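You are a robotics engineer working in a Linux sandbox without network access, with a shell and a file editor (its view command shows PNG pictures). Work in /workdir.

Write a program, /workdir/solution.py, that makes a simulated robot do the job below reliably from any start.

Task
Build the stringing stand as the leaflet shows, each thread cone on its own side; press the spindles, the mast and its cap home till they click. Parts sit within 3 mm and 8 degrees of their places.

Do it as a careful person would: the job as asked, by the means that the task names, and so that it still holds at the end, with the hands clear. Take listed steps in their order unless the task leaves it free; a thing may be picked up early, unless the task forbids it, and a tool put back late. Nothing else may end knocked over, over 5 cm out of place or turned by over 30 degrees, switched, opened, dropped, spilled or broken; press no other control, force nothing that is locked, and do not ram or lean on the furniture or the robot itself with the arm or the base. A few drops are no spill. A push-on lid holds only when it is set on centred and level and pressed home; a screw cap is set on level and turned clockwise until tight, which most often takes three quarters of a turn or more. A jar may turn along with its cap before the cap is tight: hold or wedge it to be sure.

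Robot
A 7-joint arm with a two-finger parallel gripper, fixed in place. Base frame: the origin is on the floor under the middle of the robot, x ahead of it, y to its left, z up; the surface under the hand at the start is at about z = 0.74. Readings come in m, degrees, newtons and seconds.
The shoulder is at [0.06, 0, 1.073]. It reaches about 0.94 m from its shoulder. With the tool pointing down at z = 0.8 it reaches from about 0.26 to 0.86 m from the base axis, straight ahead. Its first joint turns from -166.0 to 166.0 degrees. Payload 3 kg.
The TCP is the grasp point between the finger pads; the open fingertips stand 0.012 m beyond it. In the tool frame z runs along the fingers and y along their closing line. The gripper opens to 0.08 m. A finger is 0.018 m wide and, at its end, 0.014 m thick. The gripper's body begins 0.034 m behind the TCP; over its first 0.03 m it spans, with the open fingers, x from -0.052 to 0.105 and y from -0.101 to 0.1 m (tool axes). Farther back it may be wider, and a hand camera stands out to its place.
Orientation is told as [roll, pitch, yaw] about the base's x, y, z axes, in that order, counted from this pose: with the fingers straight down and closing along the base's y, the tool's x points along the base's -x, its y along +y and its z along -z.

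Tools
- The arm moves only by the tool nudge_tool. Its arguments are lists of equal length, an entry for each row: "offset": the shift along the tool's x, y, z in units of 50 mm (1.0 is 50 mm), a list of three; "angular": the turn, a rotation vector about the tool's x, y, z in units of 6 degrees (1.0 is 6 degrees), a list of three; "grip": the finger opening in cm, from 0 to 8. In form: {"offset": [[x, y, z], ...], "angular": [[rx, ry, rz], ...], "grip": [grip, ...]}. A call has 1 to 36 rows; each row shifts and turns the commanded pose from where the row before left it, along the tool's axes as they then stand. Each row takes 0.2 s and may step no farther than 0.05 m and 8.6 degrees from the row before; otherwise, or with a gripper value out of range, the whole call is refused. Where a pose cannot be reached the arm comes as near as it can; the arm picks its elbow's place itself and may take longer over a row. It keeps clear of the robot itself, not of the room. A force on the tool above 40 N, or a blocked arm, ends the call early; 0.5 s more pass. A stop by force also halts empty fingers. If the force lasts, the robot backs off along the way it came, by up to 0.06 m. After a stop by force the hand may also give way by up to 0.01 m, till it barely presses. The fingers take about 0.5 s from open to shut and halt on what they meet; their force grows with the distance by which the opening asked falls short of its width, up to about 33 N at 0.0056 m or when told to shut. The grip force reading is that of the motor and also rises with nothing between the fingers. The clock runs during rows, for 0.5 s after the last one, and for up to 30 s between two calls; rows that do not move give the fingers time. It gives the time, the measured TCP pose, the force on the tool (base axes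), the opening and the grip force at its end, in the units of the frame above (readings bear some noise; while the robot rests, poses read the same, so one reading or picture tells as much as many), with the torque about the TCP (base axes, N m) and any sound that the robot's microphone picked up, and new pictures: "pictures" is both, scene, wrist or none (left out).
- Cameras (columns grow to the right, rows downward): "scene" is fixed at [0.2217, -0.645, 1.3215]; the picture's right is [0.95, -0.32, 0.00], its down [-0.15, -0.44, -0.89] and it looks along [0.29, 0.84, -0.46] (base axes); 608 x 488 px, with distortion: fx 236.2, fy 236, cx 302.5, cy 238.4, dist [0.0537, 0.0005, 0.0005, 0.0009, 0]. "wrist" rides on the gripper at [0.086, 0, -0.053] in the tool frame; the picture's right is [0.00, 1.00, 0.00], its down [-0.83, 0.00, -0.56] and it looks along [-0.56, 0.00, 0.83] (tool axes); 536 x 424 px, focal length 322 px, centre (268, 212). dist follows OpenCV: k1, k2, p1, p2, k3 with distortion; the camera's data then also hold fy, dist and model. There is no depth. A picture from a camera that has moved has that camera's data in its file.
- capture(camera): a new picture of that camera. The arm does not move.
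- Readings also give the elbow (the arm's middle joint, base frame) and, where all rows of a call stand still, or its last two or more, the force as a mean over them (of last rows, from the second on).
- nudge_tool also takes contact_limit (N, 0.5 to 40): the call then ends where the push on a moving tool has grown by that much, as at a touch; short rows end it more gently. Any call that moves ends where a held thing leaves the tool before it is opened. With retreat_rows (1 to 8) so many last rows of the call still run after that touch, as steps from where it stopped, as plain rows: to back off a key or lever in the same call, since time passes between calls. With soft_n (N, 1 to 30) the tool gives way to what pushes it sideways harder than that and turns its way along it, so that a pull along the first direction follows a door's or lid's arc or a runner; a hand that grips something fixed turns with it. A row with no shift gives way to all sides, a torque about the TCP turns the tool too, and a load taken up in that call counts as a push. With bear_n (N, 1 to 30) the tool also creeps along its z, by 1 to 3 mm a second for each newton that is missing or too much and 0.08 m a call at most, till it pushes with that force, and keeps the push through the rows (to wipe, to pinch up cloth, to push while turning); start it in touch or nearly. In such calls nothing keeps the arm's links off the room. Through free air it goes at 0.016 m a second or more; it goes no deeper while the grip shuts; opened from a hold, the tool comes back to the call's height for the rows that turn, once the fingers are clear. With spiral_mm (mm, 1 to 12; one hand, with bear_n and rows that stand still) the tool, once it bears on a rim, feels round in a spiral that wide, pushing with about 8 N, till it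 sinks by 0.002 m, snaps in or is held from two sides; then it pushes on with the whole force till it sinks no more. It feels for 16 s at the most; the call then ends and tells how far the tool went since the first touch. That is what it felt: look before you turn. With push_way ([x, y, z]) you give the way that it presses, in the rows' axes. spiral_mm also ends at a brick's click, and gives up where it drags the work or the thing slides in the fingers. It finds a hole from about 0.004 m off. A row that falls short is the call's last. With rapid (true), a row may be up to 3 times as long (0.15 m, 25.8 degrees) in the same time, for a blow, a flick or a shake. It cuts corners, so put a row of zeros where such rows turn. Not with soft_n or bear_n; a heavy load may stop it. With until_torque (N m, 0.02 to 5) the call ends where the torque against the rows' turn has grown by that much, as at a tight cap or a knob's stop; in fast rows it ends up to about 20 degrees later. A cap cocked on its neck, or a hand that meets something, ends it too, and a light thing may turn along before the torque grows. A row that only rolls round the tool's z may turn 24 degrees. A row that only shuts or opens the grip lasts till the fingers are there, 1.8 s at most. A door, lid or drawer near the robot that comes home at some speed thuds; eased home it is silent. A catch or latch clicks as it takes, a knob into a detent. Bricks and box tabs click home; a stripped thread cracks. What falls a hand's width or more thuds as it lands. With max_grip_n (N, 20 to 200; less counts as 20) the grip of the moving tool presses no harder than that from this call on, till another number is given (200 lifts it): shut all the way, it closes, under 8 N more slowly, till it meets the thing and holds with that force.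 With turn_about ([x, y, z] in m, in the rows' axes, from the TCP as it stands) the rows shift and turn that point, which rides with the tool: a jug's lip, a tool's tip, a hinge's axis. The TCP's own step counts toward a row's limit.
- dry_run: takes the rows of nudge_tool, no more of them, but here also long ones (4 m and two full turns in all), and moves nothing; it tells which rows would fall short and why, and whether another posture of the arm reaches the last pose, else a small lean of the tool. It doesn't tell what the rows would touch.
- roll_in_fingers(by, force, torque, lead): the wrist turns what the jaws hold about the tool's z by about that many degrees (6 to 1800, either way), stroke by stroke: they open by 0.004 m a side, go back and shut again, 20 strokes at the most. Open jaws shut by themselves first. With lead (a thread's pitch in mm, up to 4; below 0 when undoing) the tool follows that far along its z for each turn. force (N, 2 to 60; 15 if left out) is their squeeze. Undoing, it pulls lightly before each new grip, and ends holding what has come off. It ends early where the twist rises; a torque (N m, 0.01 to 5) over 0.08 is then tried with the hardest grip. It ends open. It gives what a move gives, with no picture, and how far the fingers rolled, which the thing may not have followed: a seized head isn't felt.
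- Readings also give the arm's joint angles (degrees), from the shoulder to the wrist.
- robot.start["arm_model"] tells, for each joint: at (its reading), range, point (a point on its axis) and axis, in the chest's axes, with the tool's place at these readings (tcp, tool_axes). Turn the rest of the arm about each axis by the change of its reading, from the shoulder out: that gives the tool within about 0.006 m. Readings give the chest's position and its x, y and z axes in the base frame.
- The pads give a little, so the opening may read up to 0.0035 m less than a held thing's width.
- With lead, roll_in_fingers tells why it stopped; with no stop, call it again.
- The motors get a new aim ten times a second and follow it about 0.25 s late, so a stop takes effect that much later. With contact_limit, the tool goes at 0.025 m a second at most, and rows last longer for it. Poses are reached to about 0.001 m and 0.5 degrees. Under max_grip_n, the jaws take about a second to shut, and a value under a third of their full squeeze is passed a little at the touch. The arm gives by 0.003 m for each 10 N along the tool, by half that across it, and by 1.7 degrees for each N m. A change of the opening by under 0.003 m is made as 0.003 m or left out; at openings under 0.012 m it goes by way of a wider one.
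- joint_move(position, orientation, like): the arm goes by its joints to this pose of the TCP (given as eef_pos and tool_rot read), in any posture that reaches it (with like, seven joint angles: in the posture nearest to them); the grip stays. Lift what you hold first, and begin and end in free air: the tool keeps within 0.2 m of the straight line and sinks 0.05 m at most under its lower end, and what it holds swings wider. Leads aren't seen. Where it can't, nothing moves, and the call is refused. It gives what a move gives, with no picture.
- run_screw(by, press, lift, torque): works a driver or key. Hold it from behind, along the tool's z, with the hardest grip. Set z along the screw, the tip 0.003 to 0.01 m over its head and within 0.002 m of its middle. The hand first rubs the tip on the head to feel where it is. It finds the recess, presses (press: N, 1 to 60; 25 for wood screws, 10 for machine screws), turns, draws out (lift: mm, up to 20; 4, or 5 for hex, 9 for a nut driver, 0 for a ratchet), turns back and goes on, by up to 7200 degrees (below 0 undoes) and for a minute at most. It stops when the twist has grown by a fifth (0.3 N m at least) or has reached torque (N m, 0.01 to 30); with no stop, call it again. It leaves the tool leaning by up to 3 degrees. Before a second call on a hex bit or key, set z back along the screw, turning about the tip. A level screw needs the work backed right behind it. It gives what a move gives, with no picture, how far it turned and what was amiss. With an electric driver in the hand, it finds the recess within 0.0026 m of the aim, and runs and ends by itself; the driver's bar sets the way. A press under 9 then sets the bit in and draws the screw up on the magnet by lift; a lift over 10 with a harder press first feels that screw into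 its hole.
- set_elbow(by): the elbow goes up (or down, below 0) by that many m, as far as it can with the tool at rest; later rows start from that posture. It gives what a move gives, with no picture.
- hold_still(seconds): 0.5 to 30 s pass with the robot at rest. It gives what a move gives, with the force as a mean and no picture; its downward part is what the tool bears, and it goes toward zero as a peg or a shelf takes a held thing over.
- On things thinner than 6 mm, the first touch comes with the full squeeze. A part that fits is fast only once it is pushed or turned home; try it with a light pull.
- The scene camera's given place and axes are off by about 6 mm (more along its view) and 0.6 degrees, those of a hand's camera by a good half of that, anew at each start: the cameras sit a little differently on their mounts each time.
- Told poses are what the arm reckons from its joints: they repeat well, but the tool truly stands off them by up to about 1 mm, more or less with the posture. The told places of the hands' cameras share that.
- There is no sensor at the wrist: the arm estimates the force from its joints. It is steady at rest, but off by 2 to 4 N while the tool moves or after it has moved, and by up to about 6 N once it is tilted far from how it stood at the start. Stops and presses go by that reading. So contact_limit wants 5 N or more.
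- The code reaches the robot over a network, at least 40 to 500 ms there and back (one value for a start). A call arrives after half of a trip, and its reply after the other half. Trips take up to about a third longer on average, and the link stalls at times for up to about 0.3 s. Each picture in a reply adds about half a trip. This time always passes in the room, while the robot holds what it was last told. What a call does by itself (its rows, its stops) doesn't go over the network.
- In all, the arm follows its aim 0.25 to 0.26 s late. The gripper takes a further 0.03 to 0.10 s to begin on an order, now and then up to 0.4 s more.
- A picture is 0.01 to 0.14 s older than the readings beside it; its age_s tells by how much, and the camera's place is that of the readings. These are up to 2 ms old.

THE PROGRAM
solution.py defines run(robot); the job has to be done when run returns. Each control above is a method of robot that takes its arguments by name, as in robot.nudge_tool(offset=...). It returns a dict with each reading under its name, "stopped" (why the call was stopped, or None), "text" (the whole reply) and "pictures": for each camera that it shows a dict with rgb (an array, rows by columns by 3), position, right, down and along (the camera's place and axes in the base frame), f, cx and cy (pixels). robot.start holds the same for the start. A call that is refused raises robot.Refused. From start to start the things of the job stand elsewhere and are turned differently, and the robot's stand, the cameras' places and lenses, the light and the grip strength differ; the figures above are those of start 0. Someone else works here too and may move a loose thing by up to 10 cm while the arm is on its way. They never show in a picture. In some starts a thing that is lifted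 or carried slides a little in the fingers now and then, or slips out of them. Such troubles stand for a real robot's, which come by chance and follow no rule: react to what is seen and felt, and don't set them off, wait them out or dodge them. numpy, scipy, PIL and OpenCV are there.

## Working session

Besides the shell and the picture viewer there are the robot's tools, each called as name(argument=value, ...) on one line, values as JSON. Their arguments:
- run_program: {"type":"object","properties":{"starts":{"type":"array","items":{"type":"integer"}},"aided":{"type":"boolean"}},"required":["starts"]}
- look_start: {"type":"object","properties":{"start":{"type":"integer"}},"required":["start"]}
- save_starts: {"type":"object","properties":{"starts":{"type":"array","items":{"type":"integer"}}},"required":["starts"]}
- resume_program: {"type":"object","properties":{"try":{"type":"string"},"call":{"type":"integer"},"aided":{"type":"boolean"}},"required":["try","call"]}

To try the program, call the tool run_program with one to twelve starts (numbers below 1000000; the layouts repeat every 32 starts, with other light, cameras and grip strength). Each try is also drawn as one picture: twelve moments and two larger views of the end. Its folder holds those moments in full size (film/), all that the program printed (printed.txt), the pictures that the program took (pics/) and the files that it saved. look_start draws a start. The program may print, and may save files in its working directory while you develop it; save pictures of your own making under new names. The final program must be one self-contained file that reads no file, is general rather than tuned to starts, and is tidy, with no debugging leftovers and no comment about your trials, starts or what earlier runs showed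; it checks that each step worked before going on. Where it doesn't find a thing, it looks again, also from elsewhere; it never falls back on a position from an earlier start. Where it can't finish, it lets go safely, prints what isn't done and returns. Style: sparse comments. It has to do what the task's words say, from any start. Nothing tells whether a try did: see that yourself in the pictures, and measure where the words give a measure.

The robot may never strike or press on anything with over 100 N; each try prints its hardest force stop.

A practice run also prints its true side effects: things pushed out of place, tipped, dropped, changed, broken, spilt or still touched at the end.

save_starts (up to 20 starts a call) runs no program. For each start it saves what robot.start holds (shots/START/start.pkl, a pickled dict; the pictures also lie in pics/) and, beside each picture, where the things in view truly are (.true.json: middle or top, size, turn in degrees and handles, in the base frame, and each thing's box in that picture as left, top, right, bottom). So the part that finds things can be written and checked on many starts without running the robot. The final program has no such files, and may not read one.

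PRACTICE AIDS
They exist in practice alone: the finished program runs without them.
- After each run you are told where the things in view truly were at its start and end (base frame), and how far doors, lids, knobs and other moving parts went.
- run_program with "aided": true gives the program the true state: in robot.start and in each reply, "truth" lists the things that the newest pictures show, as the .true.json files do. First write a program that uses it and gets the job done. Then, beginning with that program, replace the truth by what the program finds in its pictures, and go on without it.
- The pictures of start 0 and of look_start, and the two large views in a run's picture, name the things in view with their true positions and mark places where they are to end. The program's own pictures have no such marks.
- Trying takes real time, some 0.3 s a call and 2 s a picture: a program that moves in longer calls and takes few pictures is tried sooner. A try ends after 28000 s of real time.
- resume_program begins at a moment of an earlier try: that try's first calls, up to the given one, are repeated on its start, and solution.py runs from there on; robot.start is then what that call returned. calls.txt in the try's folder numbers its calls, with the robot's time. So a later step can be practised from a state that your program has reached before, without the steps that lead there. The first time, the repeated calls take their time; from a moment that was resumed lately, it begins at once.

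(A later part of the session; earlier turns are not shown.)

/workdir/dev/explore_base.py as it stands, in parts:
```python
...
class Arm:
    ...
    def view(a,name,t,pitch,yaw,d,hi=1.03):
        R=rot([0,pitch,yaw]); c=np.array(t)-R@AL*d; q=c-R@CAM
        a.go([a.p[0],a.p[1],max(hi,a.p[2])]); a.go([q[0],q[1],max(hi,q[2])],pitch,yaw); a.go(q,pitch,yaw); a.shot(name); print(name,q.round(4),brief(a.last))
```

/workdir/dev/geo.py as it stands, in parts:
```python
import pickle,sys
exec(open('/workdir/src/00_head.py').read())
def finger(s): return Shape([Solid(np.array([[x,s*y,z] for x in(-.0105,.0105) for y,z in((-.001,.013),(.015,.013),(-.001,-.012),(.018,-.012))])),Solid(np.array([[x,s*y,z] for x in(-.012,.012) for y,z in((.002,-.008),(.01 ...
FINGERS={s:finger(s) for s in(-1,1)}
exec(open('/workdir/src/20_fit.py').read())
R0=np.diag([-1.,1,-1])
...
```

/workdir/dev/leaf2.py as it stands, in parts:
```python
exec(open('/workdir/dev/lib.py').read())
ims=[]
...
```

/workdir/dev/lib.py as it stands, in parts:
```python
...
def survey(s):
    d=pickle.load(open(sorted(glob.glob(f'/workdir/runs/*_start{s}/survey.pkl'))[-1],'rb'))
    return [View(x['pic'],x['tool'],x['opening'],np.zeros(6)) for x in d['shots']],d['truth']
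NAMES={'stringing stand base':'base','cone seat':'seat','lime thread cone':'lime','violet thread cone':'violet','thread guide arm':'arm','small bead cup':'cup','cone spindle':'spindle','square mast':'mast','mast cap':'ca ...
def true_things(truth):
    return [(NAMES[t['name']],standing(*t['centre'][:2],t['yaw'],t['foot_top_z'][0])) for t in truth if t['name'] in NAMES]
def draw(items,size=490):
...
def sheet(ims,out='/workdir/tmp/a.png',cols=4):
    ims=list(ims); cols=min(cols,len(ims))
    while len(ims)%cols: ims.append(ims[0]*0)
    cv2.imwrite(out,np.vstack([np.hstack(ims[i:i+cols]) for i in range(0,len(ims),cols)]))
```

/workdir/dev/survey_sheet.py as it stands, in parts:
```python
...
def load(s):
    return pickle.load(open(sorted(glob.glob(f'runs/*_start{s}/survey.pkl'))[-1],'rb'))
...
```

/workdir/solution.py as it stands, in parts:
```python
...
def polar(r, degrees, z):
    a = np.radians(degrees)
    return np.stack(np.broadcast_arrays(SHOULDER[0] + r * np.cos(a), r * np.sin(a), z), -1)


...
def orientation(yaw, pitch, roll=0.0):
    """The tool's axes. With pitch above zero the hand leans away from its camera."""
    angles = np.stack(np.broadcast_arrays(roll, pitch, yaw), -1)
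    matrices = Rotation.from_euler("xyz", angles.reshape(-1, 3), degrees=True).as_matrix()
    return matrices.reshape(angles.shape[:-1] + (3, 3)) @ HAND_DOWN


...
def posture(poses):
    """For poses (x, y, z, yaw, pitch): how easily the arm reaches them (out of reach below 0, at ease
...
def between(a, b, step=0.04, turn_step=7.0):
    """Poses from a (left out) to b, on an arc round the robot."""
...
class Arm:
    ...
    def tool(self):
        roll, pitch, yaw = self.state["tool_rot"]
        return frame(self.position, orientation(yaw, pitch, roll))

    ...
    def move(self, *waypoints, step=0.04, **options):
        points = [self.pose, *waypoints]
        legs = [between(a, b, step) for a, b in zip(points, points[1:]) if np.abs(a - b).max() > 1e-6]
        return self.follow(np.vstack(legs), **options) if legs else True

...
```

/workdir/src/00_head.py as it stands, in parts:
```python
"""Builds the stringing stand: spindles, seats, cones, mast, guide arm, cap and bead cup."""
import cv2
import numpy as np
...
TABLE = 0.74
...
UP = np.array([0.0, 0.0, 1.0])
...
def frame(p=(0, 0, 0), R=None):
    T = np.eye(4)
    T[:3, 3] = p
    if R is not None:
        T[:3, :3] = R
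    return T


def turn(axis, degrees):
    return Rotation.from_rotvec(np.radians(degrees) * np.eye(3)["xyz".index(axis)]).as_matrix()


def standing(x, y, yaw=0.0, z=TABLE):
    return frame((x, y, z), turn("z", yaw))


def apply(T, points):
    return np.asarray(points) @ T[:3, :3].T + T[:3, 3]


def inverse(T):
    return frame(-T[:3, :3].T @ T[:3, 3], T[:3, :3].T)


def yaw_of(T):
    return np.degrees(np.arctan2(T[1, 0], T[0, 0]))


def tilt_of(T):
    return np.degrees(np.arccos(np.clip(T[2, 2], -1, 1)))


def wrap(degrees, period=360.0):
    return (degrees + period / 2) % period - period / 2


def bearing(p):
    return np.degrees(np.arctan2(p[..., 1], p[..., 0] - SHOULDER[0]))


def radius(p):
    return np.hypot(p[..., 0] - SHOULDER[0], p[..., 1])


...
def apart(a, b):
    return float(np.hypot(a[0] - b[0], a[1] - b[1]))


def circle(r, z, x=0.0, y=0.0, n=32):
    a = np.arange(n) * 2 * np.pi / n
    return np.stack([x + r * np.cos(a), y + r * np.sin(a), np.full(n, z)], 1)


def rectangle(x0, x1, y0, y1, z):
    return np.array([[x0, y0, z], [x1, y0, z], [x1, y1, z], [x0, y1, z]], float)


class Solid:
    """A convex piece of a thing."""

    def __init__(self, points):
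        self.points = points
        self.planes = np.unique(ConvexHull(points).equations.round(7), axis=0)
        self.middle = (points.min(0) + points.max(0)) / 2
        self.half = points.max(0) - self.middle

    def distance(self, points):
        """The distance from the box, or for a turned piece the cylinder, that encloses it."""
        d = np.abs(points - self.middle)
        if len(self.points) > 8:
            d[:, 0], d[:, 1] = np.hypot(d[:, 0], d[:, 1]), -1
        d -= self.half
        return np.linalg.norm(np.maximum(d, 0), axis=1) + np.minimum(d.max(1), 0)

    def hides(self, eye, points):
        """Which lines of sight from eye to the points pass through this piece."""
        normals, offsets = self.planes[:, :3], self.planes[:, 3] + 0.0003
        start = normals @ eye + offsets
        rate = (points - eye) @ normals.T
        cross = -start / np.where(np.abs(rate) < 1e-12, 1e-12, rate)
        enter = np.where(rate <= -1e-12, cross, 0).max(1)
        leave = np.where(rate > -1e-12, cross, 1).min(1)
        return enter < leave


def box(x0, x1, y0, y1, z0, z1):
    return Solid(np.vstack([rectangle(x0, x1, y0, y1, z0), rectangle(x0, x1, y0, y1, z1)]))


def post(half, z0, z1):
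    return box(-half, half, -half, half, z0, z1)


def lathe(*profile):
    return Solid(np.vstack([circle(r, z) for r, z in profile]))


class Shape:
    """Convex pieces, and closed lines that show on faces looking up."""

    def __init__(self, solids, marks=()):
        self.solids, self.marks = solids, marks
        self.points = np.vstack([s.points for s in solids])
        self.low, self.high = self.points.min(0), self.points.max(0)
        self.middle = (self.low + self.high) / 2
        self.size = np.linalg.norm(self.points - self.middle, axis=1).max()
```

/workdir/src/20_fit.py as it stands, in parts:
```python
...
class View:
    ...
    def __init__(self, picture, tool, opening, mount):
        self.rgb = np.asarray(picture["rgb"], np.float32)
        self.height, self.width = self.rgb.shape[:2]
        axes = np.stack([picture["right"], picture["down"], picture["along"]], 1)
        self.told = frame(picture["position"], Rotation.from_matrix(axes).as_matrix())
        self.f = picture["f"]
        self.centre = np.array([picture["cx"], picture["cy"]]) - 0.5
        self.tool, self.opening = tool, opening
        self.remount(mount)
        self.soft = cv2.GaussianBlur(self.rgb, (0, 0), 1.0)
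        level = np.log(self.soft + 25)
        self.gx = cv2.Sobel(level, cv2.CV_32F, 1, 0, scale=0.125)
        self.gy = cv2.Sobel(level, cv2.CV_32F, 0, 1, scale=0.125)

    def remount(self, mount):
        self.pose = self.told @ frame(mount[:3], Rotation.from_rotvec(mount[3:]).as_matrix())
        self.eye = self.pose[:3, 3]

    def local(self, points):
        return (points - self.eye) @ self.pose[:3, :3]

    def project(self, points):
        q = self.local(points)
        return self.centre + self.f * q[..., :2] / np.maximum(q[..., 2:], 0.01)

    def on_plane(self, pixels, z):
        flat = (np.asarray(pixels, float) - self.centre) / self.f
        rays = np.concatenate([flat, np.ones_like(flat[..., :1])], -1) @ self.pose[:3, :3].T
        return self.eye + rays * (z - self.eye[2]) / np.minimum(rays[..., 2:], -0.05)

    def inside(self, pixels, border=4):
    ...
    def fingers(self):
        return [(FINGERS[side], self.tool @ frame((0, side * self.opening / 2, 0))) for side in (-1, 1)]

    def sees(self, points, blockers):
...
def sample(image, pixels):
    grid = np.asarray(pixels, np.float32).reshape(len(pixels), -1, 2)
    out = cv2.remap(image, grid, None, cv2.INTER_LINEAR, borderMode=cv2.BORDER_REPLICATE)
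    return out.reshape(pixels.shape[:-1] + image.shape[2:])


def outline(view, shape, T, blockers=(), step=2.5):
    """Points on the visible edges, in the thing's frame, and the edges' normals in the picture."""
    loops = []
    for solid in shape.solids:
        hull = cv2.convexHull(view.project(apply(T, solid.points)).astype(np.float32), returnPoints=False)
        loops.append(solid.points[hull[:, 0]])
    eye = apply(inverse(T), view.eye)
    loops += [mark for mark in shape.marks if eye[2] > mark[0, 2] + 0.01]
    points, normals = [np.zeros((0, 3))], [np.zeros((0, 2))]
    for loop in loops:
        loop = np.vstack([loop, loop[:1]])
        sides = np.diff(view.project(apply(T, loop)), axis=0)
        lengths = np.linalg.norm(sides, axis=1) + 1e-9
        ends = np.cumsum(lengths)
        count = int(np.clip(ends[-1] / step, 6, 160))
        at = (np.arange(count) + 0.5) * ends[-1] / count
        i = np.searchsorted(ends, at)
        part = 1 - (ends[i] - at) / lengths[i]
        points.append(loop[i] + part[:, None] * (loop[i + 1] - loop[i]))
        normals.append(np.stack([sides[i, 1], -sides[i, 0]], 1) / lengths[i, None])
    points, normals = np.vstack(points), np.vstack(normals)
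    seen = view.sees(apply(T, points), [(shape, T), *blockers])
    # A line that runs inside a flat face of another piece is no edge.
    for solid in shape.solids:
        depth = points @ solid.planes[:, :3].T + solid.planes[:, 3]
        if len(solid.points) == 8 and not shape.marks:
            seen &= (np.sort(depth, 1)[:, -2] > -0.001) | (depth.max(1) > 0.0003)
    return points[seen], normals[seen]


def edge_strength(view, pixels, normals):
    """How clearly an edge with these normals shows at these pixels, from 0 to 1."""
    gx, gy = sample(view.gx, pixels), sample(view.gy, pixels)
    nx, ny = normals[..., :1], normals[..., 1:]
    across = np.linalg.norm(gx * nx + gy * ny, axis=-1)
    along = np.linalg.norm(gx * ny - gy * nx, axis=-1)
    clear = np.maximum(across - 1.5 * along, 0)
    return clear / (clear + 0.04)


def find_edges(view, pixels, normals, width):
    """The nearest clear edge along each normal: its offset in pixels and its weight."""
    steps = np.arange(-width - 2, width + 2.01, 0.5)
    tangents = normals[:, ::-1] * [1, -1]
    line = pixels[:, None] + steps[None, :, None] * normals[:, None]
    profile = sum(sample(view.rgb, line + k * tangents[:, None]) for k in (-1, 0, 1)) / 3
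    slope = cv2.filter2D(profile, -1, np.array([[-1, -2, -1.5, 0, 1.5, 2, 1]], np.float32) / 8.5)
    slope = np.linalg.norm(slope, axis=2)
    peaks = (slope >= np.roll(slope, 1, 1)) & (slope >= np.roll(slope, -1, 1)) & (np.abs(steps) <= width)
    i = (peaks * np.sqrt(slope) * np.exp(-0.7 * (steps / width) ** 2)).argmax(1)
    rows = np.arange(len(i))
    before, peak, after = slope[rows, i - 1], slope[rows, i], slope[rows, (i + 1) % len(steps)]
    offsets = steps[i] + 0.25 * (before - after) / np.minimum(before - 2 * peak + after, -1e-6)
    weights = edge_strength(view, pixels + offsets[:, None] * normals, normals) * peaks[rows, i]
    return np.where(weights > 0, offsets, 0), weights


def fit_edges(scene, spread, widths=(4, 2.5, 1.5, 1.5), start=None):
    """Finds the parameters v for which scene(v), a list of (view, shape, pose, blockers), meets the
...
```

View /workdir/tmp/a.png

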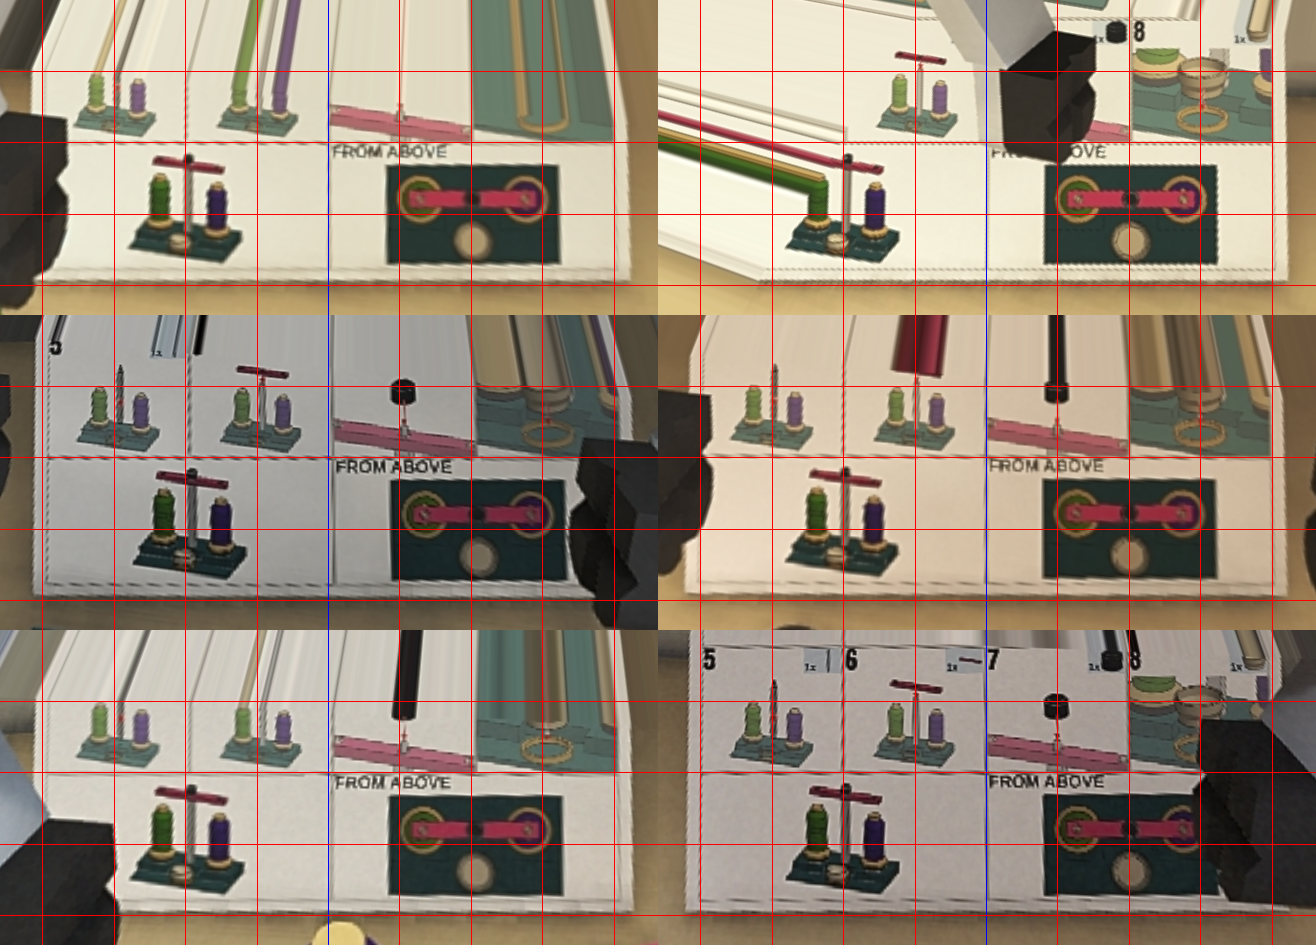

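```bash
cd /workdir && python3 - <<'E'
import re
p='src/00_head.py'; s=open(p).read()
s=s.replace('''        """The distance from the box, or for a turned piece the cylinder, that encloses it."""
        d = np.abs''','''        """About how far the points are from this wedge, box or turned piece."""
        if len(self.points) < 8:
            return (points @ self.planes[:, :3].T + self.planes[:, 3]).max(1)
        d = np.abs''')
s=s.replace('''    """Convex pieces, and closed lines that show on faces looking up."""

    def __init__(self, solids, marks=()):
        self.solids, self.marks = solids, marks
''','''    """Convex pieces, closed lines that show on faces looking up, and points that show its colour."""

    def __init__(self, solids, marks=(), core=None):
        self.solids, self.marks, self.core = solids, marks, core
''')
s=s.replace('''class Solid:''','''def lattice(xs, ys, zs):
    return np.stack(np.meshgrid(xs, ys, zs, indexing="ij"), -1).reshape(-1, 3).astype(float)


class Solid:''')
open(p,'w').write(s)
E
cat > src/10_shapes.py <<'E'


# ---------------------------------------------------------------- the things, each with its foot at the origin

DECK, SOCKET_X, SOCKET_Y, RING_Y = 0.026, 0.07, 0.02, -0.035


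def on_leaflet(points):
    """From across and up the leaning page to the leaflet's frame."""
    return points @ turn("x", 63.5).T


SHAPES = {
    "leaflet": Shape([Solid(np.array([[x, y, z] for x in (-0.21, 0.21)
                                      for y, z in ((0.001, 0.002), (0.132, 0.265), (0.193, 0.002))]))],
                     [on_leaflet(rectangle(0.041, 0.162, 0.0155, 0.084, 0.0005))],
                     on_leaflet(lattice([-0.19, -0.16, -0.04, -0.015, 0.015, 0.03, 0.175, 0.195], [0.02, 0.07], 0))),
    "base": Shape([box(-0.115, 0.115, -0.065, 0, 0, 0.006), box(-0.115, 0.115, 0, 0.065, 0, DECK),
                   box(-0.115, -0.036, -0.02, 0.001, 0, DECK), box(0.036, 0.115, -0.02, 0.001, 0, DECK)],
                  [circle(0.0046, DECK, side * SOCKET_X, SOCKET_Y, 16) for side in (-1, 1)]
                  + [rectangle(-0.005, 0.005, SOCKET_Y - 0.005, SOCKET_Y + 0.005, DECK),
                     circle(0.0274, 0.0147, 0, RING_Y), circle(0.0234, 0.0147, 0, RING_Y)],
                  lattice([-0.1, -0.045, 0.045, 0.1], [-0.05, 0, 0.05], 0.005)),
    "block": Shape([box(-0.085, 0.085, -0.035, 0.035, 0, 0.028)], [rectangle(-0.085, 0.085, -0.035, 0.035, 0.028)],
                   lattice([-0.072, -0.028, 0.028, 0.072], [-0.022, 0, 0.022], 0.024)),
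    "spindle": Shape([lathe((0.003, 0), (0.0042, 0.002), (0.0042, 0.015)),
                      lathe((0.0065, 0.015), (0.0065, 0.093), (0.0031, 0.1012))], [circle(0.0031, 0.1012, n=12)],
                     lattice(0, 0, np.linspace(0.025, 0.09, 6))),
    "mast": Shape([post(0.0046, 0, 0.017), post(0.0074, 0.017, 0.178), post(0.0048, 0.178, 0.188),
                   lathe((0.0033, 0.188), (0.0033, 0.197), (0.0027, 0.199))],
                  core=lattice(0, 0, np.linspace(0.025, 0.17, 8))),
    "seat": Shape([lathe((0.028, 0), (0.028, 0.0096)), lathe((0.018, 0.0096), (0.0104, 0.022))],
                  [circle(0.028, 0.0096), circle(0.0074, 0.022, n=16)], circle(0.02, 0.008, n=10)),
    "arm": Shape([box(-0.085, 0.085, -0.0109, 0.0109, 0, 0.0118)],
                 [rectangle(-0.0052, 0.0052, -0.0052, 0.0052, 0.0118)]
                 + [circle(r, 0.0123, side * SOCKET_X, n=16) for side in (-1, 1) for r in (0.0064, 0.0025)],
                 lattice([-0.055, -0.035, -0.015, 0.015, 0.035, 0.055], [-0.003, 0.003], 0.01)),
    "cap": Shape([lathe((0.012, 0), (0.012, 0.0157), (0.0093, 0.0187))], [circle(0.0093, 0.0187)],
                 circle(0.005, 0.01, n=6)),
    "cup": Shape([lathe((0.0215, 0), (0.023, 0.012)), lathe((0.025, 0.012), (0.0262, 0.026))],
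                 [circle(0.0262, 0.026), circle(0.023, 0.026)], circle(0.017, 0.016, n=10)),
}
SHAPES["lime"] = SHAPES["violet"] = Shape(
    [lathe((0.031, 0), (0.031, 0.002), (0.0215, 0.0135)), lathe((0.0225, 0.0145), (0.0228, 0.0985), (0.0146, 0.1095)),
     lathe((0.0142, 0.1095), (0.0134, 0.117))], [circle(0.0134, 0.117)],
    np.vstack([circle(0.017, z, n=4) for z in (0.03, 0.06, 0.09)]))

# Log colour against the table's (red less green, blue less green, brightness) and how far it may stray.
PAINT = {
    "leaflet": ((-0.09, 0.2, 0.15), (0.1, 0.1, 0.6)),
    "base": ((-0.52, 0.3, -0.45), (0.2, 0.2, 0.7)),
    "lime": ((-0.62, -1.4, -1.0), (0.3, 0.5, 0.9)),
    "violet": ((0.5, 1.35, -0.9), (0.3, 0.45, 0.9)),
    "arm": ((0.68, 0.62, -0.05), (0.28, 0.25, 0.7)),
    "block": ((0.17, -0.17, -0.2), (0.09, 0.14, 0.6)),
    "seat": ((-0.13, 0.27, -1.1), (0.13, 0.14, 0.5)),
    "cap": ((-0.13, 0.26, -0.95), (0.13, 0.14, 0.5)),
    "cup": ((-0.08, 0.16, 0.15), (0.09, 0.1, 0.5)),
    "spindle": ((-0.06, 0.13, 0.05), (0.12, 0.14, 0.6)),
    "mast": ((-0.05, 0.1, -0.2), (0.2, 0.25, 0.8)),
}
PERIOD = {"leaflet": 360, "base": 360, "block": 180, "arm": 180, "mast": 90}


def finger(side):
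    pad = [(-0.001, 0.013), (0.015, 0.013), (-0.001, -0.012), (0.018, -0.012)]
    stem = [(0.002, -0.008), (0.019, -0.008), (0.004, -0.04), (0.03, -0.04)]
    return Shape([Solid(np.array([[x, side * y, z] for x in (-half, half) for y, z in piece]))
                  for half, piece in ((0.0105, pad), (0.012, stem))])


FINGERS = {side: finger(side) for side in (-1, 1)}
E
cat > src/30_find.py <<'E'


# ---------------------------------------------------------------- finding things

def table_colour(views):
    pixels = lattice(np.arange(10, 530, 8), np.arange(10, 310, 8), 0)[:, :2]
    levels = [sample(view.level, pixels)[np.abs(radius(view.on_plane(pixels, TABLE)) - 0.55) < 0.2] for view in views]
    return np.median(np.vstack(levels), 0)


def likeness(view, kind, table):
    """For each pixel, how well it matches the colour of this kind of thing, from 0 to 1."""
    level = view.level - table
    mean, width = np.array(PAINT[kind], np.float32)
    colour = np.stack([level[..., 0] - level[..., 1], level[..., 2] - level[..., 1], level.mean(2)], -1)
    return np.exp(-0.5 * (((colour - mean) / width) ** 2).sum(2)).astype(np.float32)


def surround(shape, T):
    """Points on the table just round a thing."""
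    points = apply(T, shape.points)
    directions = circle(1, 0, n=16)[:, :2]
    low = points[points[:, 2] < TABLE + 0.04, :2]
    reach = low @ directions.T
    weights = np.exp((reach - reach.max(0)) / 0.002)
    corners = weights.T @ low / weights.sum(0)[:, None] + 0.011 * directions
    ring = np.vstack([corners + s * (np.roll(corners, 1, 0) - corners) for s in np.arange(0, 1, 0.125)])
    steps = np.cumsum(np.linalg.norm(np.diff(ring.reshape(8, 16, 2).transpose(1, 0, 2)[::-1].reshape(-1, 2), axis=0), axis=1))
    ring = ring.reshape(8, 16, 2).transpose(1, 0, 2)[::-1].reshape(-1, 2)[np.searchsorted(steps, np.linspace(0, steps[-1], 24, endpoint=False))]
    return np.c_[ring, np.full(len(ring), TABLE)]


def look_up(view, images, points, shifts, layer=0):
    """The images' mean over the points that are in sight, for each shift of them, and their share."""
    pixels = view.project(points + shifts[:, None]).round().astype(int)
    columns, rows = np.clip(pixels[..., 0], 0, view.width - 1), np.clip(pixels[..., 1], 0, view.height - 1)
    seen = view.free[rows, columns]
    return (images[layer, rows, columns] * seen).sum(1) / np.maximum(seen.sum(1), 1), seen.mean(1)


def colour_match(view, paint, shape, T, shifts):
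    inner, share = look_up(view, paint[None], apply(T, shape.core), shifts)
    ring = surround(shape, T)
    ring = ring[~np.any([s.hides(apply(inverse(T), view.eye), apply(inverse(T), ring)) for s in shape.solids], 0)]
    outer = look_up(view, paint[None], ring, shifts)[0] if len(ring) else 0
    return (inner - 0.7 * outer) * (share > 0.45)


def refine(views, kind, T, blockers, widths=(4, 2.5, 1.5)):
    """Shifts and turns a thing on the table till it meets the edges."""
    shape = SHAPES[kind]
    middle = frame(apply(T, shape.middle))

    def pose(v):
        return middle @ standing(*v, 0) @ inverse(middle) @ T

    turning = 4 if kind in PERIOD or tilt_of(T) % 180 > 20 else 0.01
    v, support = fit_edges(lambda v: [(view, shape, pose(v), blockers) for view in views], [0.006, 0.006, turning], widths)
    return pose(v), support


def search(view, kind, table, blockers, rest=np.eye(4), centre=None, reach=0.15, keep=4):
    """Where the picture shows this kind of thing resting on the table: (merit, pose), the best first."""
    shape, paint = SHAPES[kind], likeness(view, kind, table)
    step = 3.5 * (view.eye[2] - TABLE) / view.f
    if centre is None:
        centre, reach = view.on_plane(view.centre, TABLE), 0.5
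    ticks = np.arange(-reach, reach, step)
    spots = lattice(centre[0] + ticks, centre[1] + ticks, 0)
    height = TABLE + apply(rest, shape.core)[:, 2].mean()
    near = cv2.dilate(paint, np.ones((11, 11), np.uint8))
    spots = spots[(np.abs(radius(spots) - 0.6) < 0.38) & (look_up(view, near[None], UP[None] * height, spots)[0] > 0.45)]
    spots = spots[view.sees(spots + UP * height, blockers)]
    period = 360 if rest[2, 2] ** 2 < 0.9 else PERIOD.get(kind, 1)
    yaws = np.arange(0, period, min(np.degrees(1.3 * step / shape.size), 20))
    cells = np.floor(spots[:, :2] / 0.1) @ [1, 100]
    found = []
    for cell in np.unique(cells):
        here = spots[cells == cell]
        middle = here.mean(0)
        for yaw in yaws:
            if kind == "leaflet" and abs(wrap(yaw + 90 - bearing(middle))) > 45:
                continue
            T = standing(*middle[:2], yaw) @ rest
            colour = colour_match(view, paint, shape, T, here - middle)
            shifts, colour = (here - middle)[colour > 0.25], colour[colour > 0.25]
            if len(shifts) == 0:
                continue
            points, normals = outline(view, shape, T, step=max(3, 0.15 * shape.size / step))
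            if len(points) < 10:
                continue
            layers = np.round(np.arctan2(normals[:, 1], normals[:, 0]) * 8 / np.pi).astype(int) % 8
            edges, share = look_up(view, view.edges, apply(T, points), shifts, layers)
            merit = edges ** 2 * colour * share
            found += [(merit[i], frame(shifts[i]) @ T) for i in np.argsort(-merit)[:6]]
    found.sort(key=lambda f: -f[0])
    tried, results = [], []
    for _, T in found:
        if len(tried) == keep:
            break
        if all(apart(T[:3, 3], U[:3, 3]) > 3 * step or np.abs(T[:3, :3] - U[:3, :3]).max() > 0.3 for U in tried):
            tried.append(T)
            T, support = refine([view], kind, T, blockers)
            results.append((support * colour_match(view, paint, shape, T, np.zeros((1, 3)))[0], T))
    return sorted(results, key=lambda f: -f[0])
E
python3 - <<'E'
p='/workdir/src/20_fit.py'; s=open(p).read()
s=s.replace('''        self.soft = cv2.GaussianBlur(self.rgb, (0, 0), 1.0)
        level = np.log(self.soft + 25)
        self.gx = cv2.Sobel(level, cv2.CV_32F, 1, 0, scale=0.125)
        self.gy = cv2.Sobel(level, cv2.CV_32F, 0, 1, scale=0.125)
''','''        soft = cv2.GaussianBlur(self.rgb, (0, 0), 1.0)
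        self.level = np.log(soft + 8)
        self.gx = cv2.Sobel(np.log(soft + 25), cv2.CV_32F, 1, 0, scale=0.125)
        self.gy = cv2.Sobel(np.log(soft + 25), cv2.CV_32F, 0, 1, scale=0.125)

    @cached_property
    def edges(self):
        """For eight directions of the normal, how clearly an edge shows near each pixel."""
        normals = circle(1, 0, n=16)[:8, :2].astype(np.float32)
        return np.stack([cv2.GaussianBlur(cv2.dilate(clearness(self.gx, self.gy, *n), np.ones((3, 3), np.uint8)), (0, 0), 1)
                         for n in normals])

    @cached_property
    def free(self):
        """The pixels that show neither the border nor a finger."""
        mask = np.pad(np.ones((self.height - 4, self.width - 4), np.uint8), 2)
        for shape, T in self.fingers():
            for solid in shape.solids:
                cv2.fillConvexPoly(mask, cv2.convexHull(self.project(apply(T, solid.points)).astype(np.int32)), 0)
        return mask > 0
''')
s=s.replace('''def edge_strength(view, pixels, normals):
    """How clearly an edge with these normals shows at these pixels, from 0 to 1."""
    gx, gy = sample(view.gx, pixels), sample(view.gy, pixels)
    nx, ny = normals[..., :1], normals[..., 1:]
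''','''def clearness(gx, gy, nx, ny):
    """How clearly these gradients show an edge with this normal, from 0 to 1."""
''')
s=s.replace('''    weights = edge_strength(view, pixels + offsets[:, None] * normals, normals) * peaks[rows, i]
''','''    spots = pixels + offsets[:, None] * normals
    weights = clearness(sample(view.gx, spots), sample(view.gy, spots), normals[:, :1], normals[:, 1:]) * peaks[rows, i]
''')
open(p,'w').write(s)
p='/workdir/src/00_head.py'; s=open(p).read()
s=s.replace('import cv2','from functools import cached_property\n\nimport cv2',1)
open(p,'w').write(s)
p='/workdir/dev/lib.py'; s=open(p).read()
s=s.replace("t['foot_top_z'][0])) for","t['foot_top_z'][0])@frame((0,-.0965*('leaflet' in t['name']),0))) for")
open(p,'w').write(s)
E
cat > dev/t_find.py <<'E'
exec(open('/workdir/dev/lib.py').read())
from collections import defaultdict
good=defaultdict(list); bad=defaultdict(list); tm=defaultdict(float)
for s in range(32,40):
    V,tr=survey(s); th=true_things(tr); table=table_colour(V[:4])
    for i,v in enumerate(V[1:4]):
        known=[]
        for k in ('leaflet','base','lime','violet','arm','seat','block','cap','cup'):
            t=time.time(); res=search(v,k,table,known); tm[k]+=time.time()-t
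            for kk,U in th:
                if kk!=k: continue
                if k=='leaflet' or v.sees(apply(U,SHAPES[k].core),[]).mean()>.8:
                    m=[m for m,T in res if apart(T[:3,3],U[:3,3])<.012 and abs(wrap(yaw_of(T)-yaw_of(U),PERIOD.get(k,1)))<5]
                    good[k].append(max(m+[0]))
                known.append((SHAPES[k],U))
            bad[k].append(max([0]+[m for m,T in res if not any(kk==k and apart(T[:3,3],U[:3,3])<.012 and abs(wrap(yaw_of(T)-yaw_of(U),PERIOD.get(k,1)))<5 for kk,U in th)]))
np.set_printoptions(precision=2,suppress=True,linewidth=220)
for k in good: print(k,'t %.2f'%(tm[k]/24),'\n good',np.sort(good[k]),'\n bad',np.sort(bad[k])[::-1][:8])
E
time python3 dev/t_find.py
```

```text
leaflet t 3.55 
 good [0.   0.   0.   0.   0.   0.   0.   0.41 0.44 0.47 0.49 0.53 0.54 0.6  0.65 0.65 0.66 0.67 0.68 0.68 0.69 0.7  0.7  0.76] 
 bad [0.64 0.44 0.39 0.39 0.36 0.35 0.33 0.33]
base t 5.54 
 good [0.3  0.34 0.35 0.35 0.45 0.46 0.49 0.52 0.53 0.54 0.54 0.55 0.55 0.55 0.57 0.61 0.61 0.63 0.65 0.65 0.65 0.66 0.68 0.71] 
 bad [0.36 0.3  0.28 0.26 0.25 0.25 0.24 0.23]
lime t 0.05 
 good [0.06 0.36 0.42 0.42 0.45 0.45 0.49 0.49 0.49 0.51 0.51 0.6 ] 
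 bad [0.1  0.1  0.07 0.06 0.06 0.03 0.02 0.  ]
violet t 0.06 
 good [0.   0.06 0.09 0.36 0.37 0.42 0.44 0.45 0.47 0.51 0.53 0.55 0.56 0.59 0.59 0.62] 
 bad [0.5  0.47 0.26 0.23 0.13 0.1  0.1  0.08]
seat t 0.10 
 good [0.   0.   0.   0.   0.3  0.38 0.39 0.41 0.41 0.43 0.45 0.46 0.46 0.47 0.47 0.49 0.49 0.5  0.53 0.55 0.57 0.57 0.58 0.61 0.61 0.63 0.63 0.66 0.68 0.69 0.7  0.7  0.7  0.71] 
 bad [0.57 0.56 0.07 0.06 0.06 0.05 0.05 0.05]
cap t 0.11 
 good [0.4  0.4  0.48 0.56 0.58 0.58 0.59 0.6  0.61 0.61 0.62 0.65 0.65 0.66 0.66 0.67 0.67 0.68 0.68 0.69 0.71 0.72] 
 bad [0.3  0.24 0.24 0.23 0.22 0.2  0.19 0.18]
cup t 0.16 
 good [0.2  0.23 0.24 0.25 0.26 0.28 0.28 0.29 0.34 0.35 0.38] 
 bad [0.23 0.22 0.21 0.2  0.18 0.18 0.17 0.16]
arm t 0.31 
 good [0.   0.4  0.41 0.42 0.46 0.49 0.49 0.49 0.5  0.51 0.56 0.58 0.59 0.62 0.64 0.65] 
 bad [0.41 0.38 0.37 0.35 0.34 0.32 0.31 0.3 ]
block t 0.87 
 good [0.   0.   0.25 0.25 0.27 0.3  0.3  0.32 0.33 0.35 0.36 0.36 0.36 0.37 0.46] 
 bad [0.32 0.22 0.22 0.21 0.2  0.2  0.19 0.17]
real	4m21.887s
user	4m18.077s
sys	0m2.950s
```

```bash
cd /workdir && python3 - <<'E'
exec(open('/workdir/dev/lib.py').read())
for s in range(32,40):
    V,tr=survey(s); th=true_things(tr)
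    print(s,len(th),[(k,T[:2,3].round(3).tolist()) for k,T in th if sum(kk==k for kk,_ in th)>(2 if k in('seat','spindle') else 1)], [t['name'] for t in tr if t['name'] not in NAMES], set(NAMES.values())-{k for k,_ in th})
E
ls runs/011_start34 runs/011_start34/pics; cat runs/011_start34/calls.txt | head -20
```

```text
32 13 [] [] set()
33 13 [] [] set()
34 13 [] [] set()
35 13 [] [] set()
36 13 [] [] set()
37 13 [] [] set()
38 13 [] [] set()
39 13 [] [] set()
runs/011_start34:
calls.txt
film
film.png
pics
printed.txt
solution.py
survey.pkl

runs/011_start34/pics:
000_scene.json
000_scene.png
000_wrist.json
000_wrist.png
003_wrist.json
003_wrist.png
005_wrist.json
005_wrist.png
008_wrist.json
008_wrist.png
010_wrist.json
010_wrist.png
013_wrist.json
013_wrist.png
015_wrist.json
015_wrist.png
018_wrist.json
018_wrist.png
1 1.1 s nudge_tool
2 2.4 s nudge_tool
3 2.6 s capture
4 4.8 s nudge_tool
5 5.0 s capture
6 8.0 s nudge_tool
7 8.2 s capture
8 10.5 s nudge_tool
9 10.7 s capture
10 13.5 s nudge_tool
11 13.7 s capture
12 17.2 s nudge_tool
13 17.4 s capture
14 21.4 s nudge_tool
15 21.6 s capture
```

```bash
cd /workdir && python3 - <<'E'
p='/workdir/src/20_fit.py'; s=open(p).read()
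old=s[s.index('    points, normals = [np.zeros((0, 3))], [np.zeros((0, 2))]'):s.index('    seen = view.sees(apply(T, points), [(shape, T), *blockers])')]
new='''    lines = [spaced(loop, view.project(apply(T, loop)), step) for loop in loops]
    points, normals = (np.vstack(part) for part in zip(*lines))
'''
s=s.replace(old,new)
s=s.replace('''def outline(''','''def spaced(loop, pixels, step):
    """Points along a closed line, evenly spaced in the picture, and the line's normals there."""
    sides = np.roll(pixels, -1, 0) - pixels
    lengths = np.linalg.norm(sides, axis=1) + 1e-9
    ends = np.cumsum(lengths)
    count = int(np.clip(ends[-1] / step, 6, 400 / step))
    at = (np.arange(count) + 0.5) * ends[-1] / count
    i = np.searchsorted(ends, at)
    part = 1 - (ends[i] - at) / lengths[i]
    points = loop[i] + part[:, None] * (np.roll(loop, -1, 0)[i] - loop[i])
    return points, np.stack([sides[i, 1], -sides[i, 0]], 1) / lengths[i, None]


def outline(''')
open(p,'w').write(s)
p='/workdir/src/30_find.py'; s=open(p).read()
old=s[s.index('def surround'):s.index('def look_up')]
new='''def surround(view, shape, T):
    """Points on the table that show just outside a thing's silhouette."""
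    pixels = np.clip(view.project(apply(T, shape.points)), -600, 1100)
    grown = (pixels[:, None] + circle(7, 0, n=8)[:, :2]).reshape(-1, 2)
    hull = cv2.convexHull(grown.astype(np.float32))[:, 0]
    return view.on_plane(spaced(hull, hull, 10)[0], TABLE)


'''
s=s.replace(old,new)
old=s[s.index('def colour_match'):s.index('def refine')]
new='''def colour_match(view, paint, shape, T, shifts):
    inner, share = look_up(view, paint[None], apply(T, shape.core), shifts)
    match = inner * (share > 0.45)
    likely = match > 0.35
    if likely.any():
        match[likely] -= 0.7 * look_up(view, paint[None], surround(view, shape, T), shifts[likely])[0]
    return match * likely


'''
s=s.replace(old,new)
old=s[s.index('    step = 3.5 *'):s.index('    cells = np.floor')]
new='''    pixel = (view.eye[2] - TABLE) / view.f
    step = (5 if shape.size > 0.1 else 3.5) * pixel
    if centre is None:
        centre, reach = view.on_plane(view.centre, TABLE), 0.5
    ticks = np.arange(-reach, reach, step)
    spots = lattice(centre[0] + ticks, centre[1] + ticks, 0)
    core = apply(rest, shape.core)
    height = TABLE + core[:, 2].mean()
    blur = max(np.ptp(core[:, :2], axis=0).min() / 2, 0.004) / pixel
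    near = cv2.GaussianBlur(paint, (0, 0), 0.7 * blur)
    spots = spots[(np.abs(radius(spots) - 0.6) < 0.38) & (look_up(view, near[None], UP[None] * height, spots)[0] > 0.3)]
    spots = spots[view.sees(spots + UP * height, blockers)]
    period = 360 if rest[2, 2] ** 2 < 0.9 else PERIOD.get(kind, 1)
    yaws = np.arange(0, period, min(np.degrees(1.3 * step / shape.size), 20))
'''
s=s.replace(old,new)
s=s.replace("cells = np.floor(spots[:, :2] / 0.1) @ [1, 100]","cells = np.floor(spots[:, :2] / (0.2 if shape.size > 0.08 else 0.1)) @ [1, 100]")
open(p,'w').write(s)
E
cat > dev/t_find.py <<'E'
exec(open('/workdir/dev/lib.py').read())
from collections import defaultdict
good=defaultdict(list); bad=defaultdict(list); tm=defaultdict(float); ims=[]
kinds=sys.argv[1].split(',')
for s in range(32,40):
    V,tr=survey(s); th=true_things(tr); table=table_colour(V[:4])
    for i,v in enumerate(V[1:4]):
        known=[]
        for k in ('leaflet','base','lime','violet','arm','seat','block','cap','cup'):
            if k in kinds:
                t=time.time(); res=search(v,k,table,known); tm[k]+=time.time()-t
                same=lambda T,U: apart(T[:3,3],U[:3,3])<.015 and abs(wrap(yaw_of(T)-yaw_of(U),PERIOD.get(k,1)))<5
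                for kk,U in th:
                    if kk==k and v.sees(apply(U,SHAPES[k].core),[]).mean()>.8:
                        m=max([m for m,T in res if same(T,U)]+[0]); good[k].append(m)
                        if m<.15: ims+=draw([(v,SHAPES[k],U,[])],330); print('miss',s,i,k,[(round(m,2),(T[:2,3]-U[:2,3]).round(3)) for m,T in res[:2]])
                bad[k].append(max([0]+[m for m,T in res if not any(kk==k and same(T,U) for kk,U in th)]))
            known+=[(SHAPES[k],U) for kk,U in th if kk==k]
np.set_printoptions(precision=2,suppress=True,linewidth=220)
for k in good: print(k,'t %.2f'%(tm[k]/24),'\n good',np.sort(good[k]),'\n bad',np.sort(bad[k])[::-1][:8])
if ims: sheet(ims[:18],cols=6)
E
time python3 dev/t_find.py lime,violet,arm,seat,block,cap,cup
```

```text
miss 34 1 violet []
miss 38 0 seat [(np.float64(0.56), array([-0.049, -0.106])), (np.float64(0.55), array([-0.009, -0.014]))]
miss 38 1 seat [(np.float64(0.57), array([-0.009, -0.014])), (np.float64(0.57), array([-0.048, -0.106]))]
miss 38 1 block [(np.float64(0.2), array([-0.017, -0.007])), (np.float64(0.09), array([-0.003,  0.014]))]
miss 39 0 lime [(np.float64(0.0), array([-0.012, -0.004]))]
miss 39 0 cap [(np.float64(0.18), array([-0.132, -0.3  ])), (np.float64(0.17), array([-0.159, -0.319]))]
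lime t 0.12 
 good [0.   0.36 0.42 0.42 0.45 0.45 0.49 0.49 0.49 0.51 0.51 0.6 ] 
 bad [0.1  0.1  0.09 0.06 0.06 0.   0.   0.  ]
violet t 0.08 
 good [0.   0.36 0.37 0.42 0.44 0.45 0.47 0.47 0.5  0.51 0.53 0.55 0.57 0.59 0.59 0.62] 
 bad [0.26 0.23 0.15 0.13 0.12 0.11 0.1  0.06]
seat t 0.08 
 good [0.   0.   0.3  0.38 0.39 0.41 0.41 0.44 0.45 0.46 0.46 0.47 0.47 0.49 0.49 0.5  0.53 0.55 0.56 0.57 0.57 0.58 0.58 0.61 0.61 0.63 0.63 0.66 0.68 0.69 0.7  0.71 0.71 0.71] 
 bad [0.57 0.55 0.08 0.06 0.05 0.05 0.03 0.03]
cap t 0.08 
 good [0.   0.4  0.4  0.48 0.56 0.58 0.59 0.59 0.6  0.61 0.62 0.65 0.66 0.66 0.67 0.67 0.67 0.68 0.68 0.69 0.72 0.72] 
 bad [0.32 0.29 0.26 0.24 0.22 0.22 0.21 0.2 ]
cup t 0.13 
 good [0.21 0.24 0.25 0.27 0.28 0.29 0.3  0.31 0.35 0.36 0.4 ] 
 bad [0.2  0.19 0.17 0.17 0.17 0.16 0.15 0.14]
arm t 0.15 
 good [0.22 0.24 0.4  0.41 0.45 0.49 0.49 0.5  0.5  0.51 0.51 0.58 0.59 0.62 0.64 0.65] 
 bad [0.38 0.37 0.35 0.34 0.31 0.31 0.3  0.3 ]
block t 0.41 
 good [0.   0.25 0.26 0.27 0.28 0.3  0.31 0.32 0.36 0.36 0.37 0.37 0.37 0.37 0.46] 
 bad [0.24 0.24 0.22 0.2  0.19 0.17 0.15 0.13]
real	0m27.056s
user	0m26.329s
sys	0m0.924s
```

View /workdir/tmp/a.png

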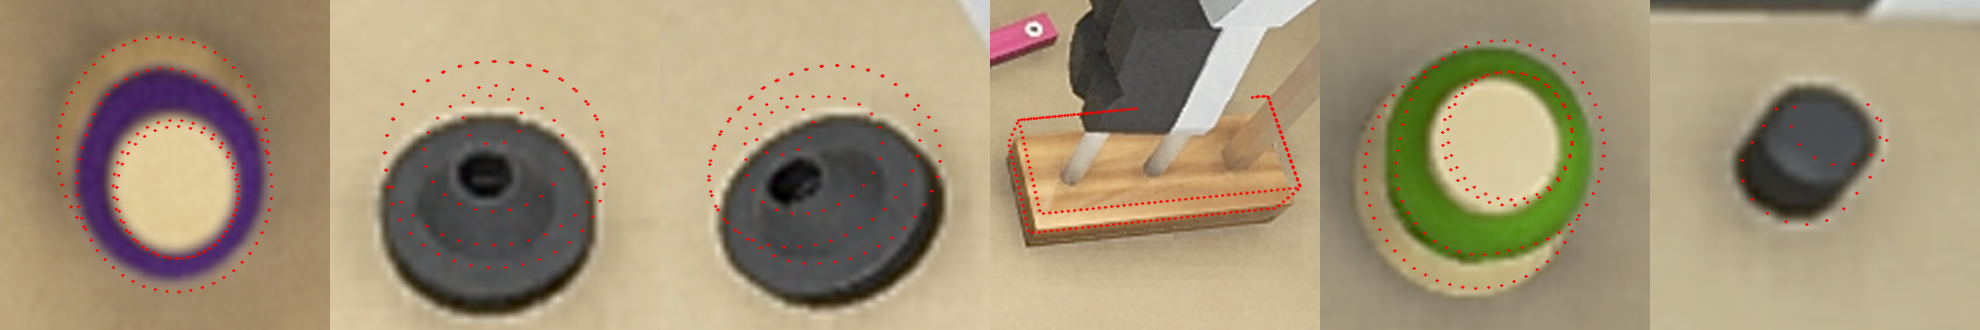

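```bash
cd /workdir && sed -i 's/np.vstack(\[circle(0.017, z, n=4) for z in (0.03, 0.06, 0.09)\])/np.vstack([circle(0.0195, z, n=6) for z in (0.04, 0.07, 0.095)])/' src/10_shapes.py && sed -i 's/near = cv2.GaussianBlur(paint, (0, 0), 0.7 \* blur)/near = cv2.GaussianBlur(cv2.dilate(paint, np.ones((5, 5), np.uint8)), (0, 0), 0.7 * blur)/' src/30_find.py && cat > dev/exp_reach.py <<'E'
import pickle
def run(robot):
    a=Arm(robot); rng=np.random.default_rng(1)
    b0=bearing(a.position); out=[]
    for dy in (0,90,180,-80):
        a.move(np.array([*polar(.58,b0,1.12),b0+dy,20]))
        n=0
        while n<60:
            r=rng.choice([rng.uniform(.25,.42),rng.uniform(.68,.93)]); q=np.array([*polar(r,b0,rng.choice([.755,.83,.92,.97,1.02])),b0+dy+rng.uniform(-45,40),rng.uniform(-35,55)])
            e=posture(q[None])[0][0]
            if not -.6<e<1: continue
            n+=1
            chunk=between(a.pose,q,.06,10)
            places = np.vstack([a.position, chunk[:, :3]])
            axes = np.concatenate([a.tool[None, :3, :3], orientation(chunk[:, 3], chunk[:, 4])])
            shifts = np.einsum("nji,nj->ni", axes[:-1], np.diff(places, axis=0))
            turns = Rotation.from_matrix(axes[:-1].transpose(0, 2, 1) @ axes[1:]).as_rotvec(degrees=True)
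            o=robot.dry_run(offset=(shifts/.05).tolist(),angular=(turns/6).tolist(),grip=[8]*len(chunk))
            out.append((q,b0,len(chunk),{k:v for k,v in o.items() if k!='pictures'}))
    pickle.dump(out,open('reach.pkl','wb'))
E
cat src/*.py dev/exp_reach.py > solution.py; python3 dev/t_find.py lime,violet,cap | head
```

```text
miss 34 1 violet []
miss 39 0 cap [(np.float64(0.18), array([-0.132, -0.3  ])), (np.float64(0.17), array([-0.159, -0.319]))]
lime t 0.14 
 good [0.33 0.36 0.41 0.46 0.49 0.49 0.5  0.51 0.52 0.55 0.55 0.57] 
 bad [0.1  0.1  0.1  0.07 0.05 0.04 0.02 0.  ]
violet t 0.09 
 good [0.   0.29 0.31 0.4  0.42 0.43 0.44 0.44 0.5  0.52 0.53 0.54 0.56 0.57 0.59 0.59] 
 bad [0.25 0.2  0.12 0.1  0.1  0.09 0.09 0.05]
cap t 0.13 
 good [0.   0.4  0.4  0.48 0.56 0.58 0.59 0.59 0.6  0.61 0.62 0.65 0.66 0.66 0.67 0.67 0.67 0.68 0.68 0.69 0.72 0.72] 
```

run_program(starts=[22])

```text
start 22: the program ran to its end; ended at 39 s after 245 calls; force stops 0; side effects: none; picture: runs/012_start22/film.png
truly, at the start (base frame, m): stringing stand base middle [0.438, -0.057, 0.753], turned -82.0 degrees; cone seat middle [0.59, 0.162, 0.751], turned 124.0 degrees; lime thread cone middle [0.622, 0.039, 0.798], turned 66.0 degrees; cone seat middle [0.407, 0.147, 0.751], turned 141.0 degrees; violet thread cone middle [0.785, 0.221, 0.798], turned 111.0 degrees; thread guide arm middle [0.56, -0.187, 0.746], turned -91.0 degrees; small bead cup middle [0.686, 0.263, 0.753], turned -77.0 degrees; cone spindle middle [0.659, -0.1, 0.803], turned -76.0 degrees; cone spindle middle [0.672, -0.153, 0.803], turned -76.0 degrees; square mast middle [0.685, -0.207, 0.85], turned -76.0 degrees; mast cap middle [0.619, -0.351, 0.75], turned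 -142.0 degrees; spindle block middle [0.672, -0.153, 0.754], turned -76.0 degrees; stringing stand leaflet middle [0.929, -0.089, 0.873], turned -84.0 degrees
truly, at the end (base frame, m): stringing stand base middle [0.438, -0.057, 0.753], turned -82.0 degrees; cone seat middle [0.59, 0.162, 0.751], turned 124.0 degrees; lime thread cone middle [0.622, 0.039, 0.798], turned 66.0 degrees; cone seat middle [0.407, 0.147, 0.751], turned 141.0 degrees; violet thread cone middle [0.785, 0.221, 0.798], turned 111.0 degrees; thread guide arm middle [0.56, -0.187, 0.746], turned -91.0 degrees; small bead cup middle [0.686, 0.263, 0.753], turned -77.0 degrees; cone spindle middle [0.659, -0.1, 0.803], turned -76.0 degrees; cone spindle middle [0.672, -0.153, 0.803], turned -76.0 degrees; square mast middle [0.685, -0.207, 0.85], turned -76.0 degrees; mast cap middle [0.619, -0.351, 0.75], turned -142.0 degrees; spindle block middle [0.672, -0.153, 0.754], turned -76.0 degrees; stringing stand leaflet middle [0.929, -0.089, 0.873], turned -84.0 degrees
```

```bash
cd /workdir && python3 - <<'E'
exec(open('/workdir/dev/lib.py').read())
out=pickle.load(open('runs/012_start22/reach.pkl','rb'))
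print(out[0][3]); 
texts={}
rows=[]
for q,b0,n,o in out:
    e=posture(q[None])[0][0]; t=o['text']; rows.append((e,q,b0,n,t))
import re
for e,q,b0,n,t in rows: texts.setdefault(re.sub(r'[-\d.]+','#',t)[:160],[]).append(e)
for k,v in texts.items(): print(len(v),np.percentile(v,[0,10,50,90,100]).round(2),repr(k))
E
```

```text
{'stopped': None, 'text': 'every row is in reach', 'every row is in reach': ''}
231 [-0.6  -0.36  0.25  0.81  0.98] 'every row is in reach'
7 [-0.6  -0.6  -0.29 -0.24 -0.2 ] 'would fall short: row # (row #: the arm is stretched; short by # m and # degrees; no clear posture reaches the last pose from here; it does with the tool turned'
2 [-0.4  -0.39 -0.33 -0.27 -0.25] 'would fall short: row # (row #: the arm is stretched; short by # m and # degrees; no clear posture reaches the last pose from here)'
```

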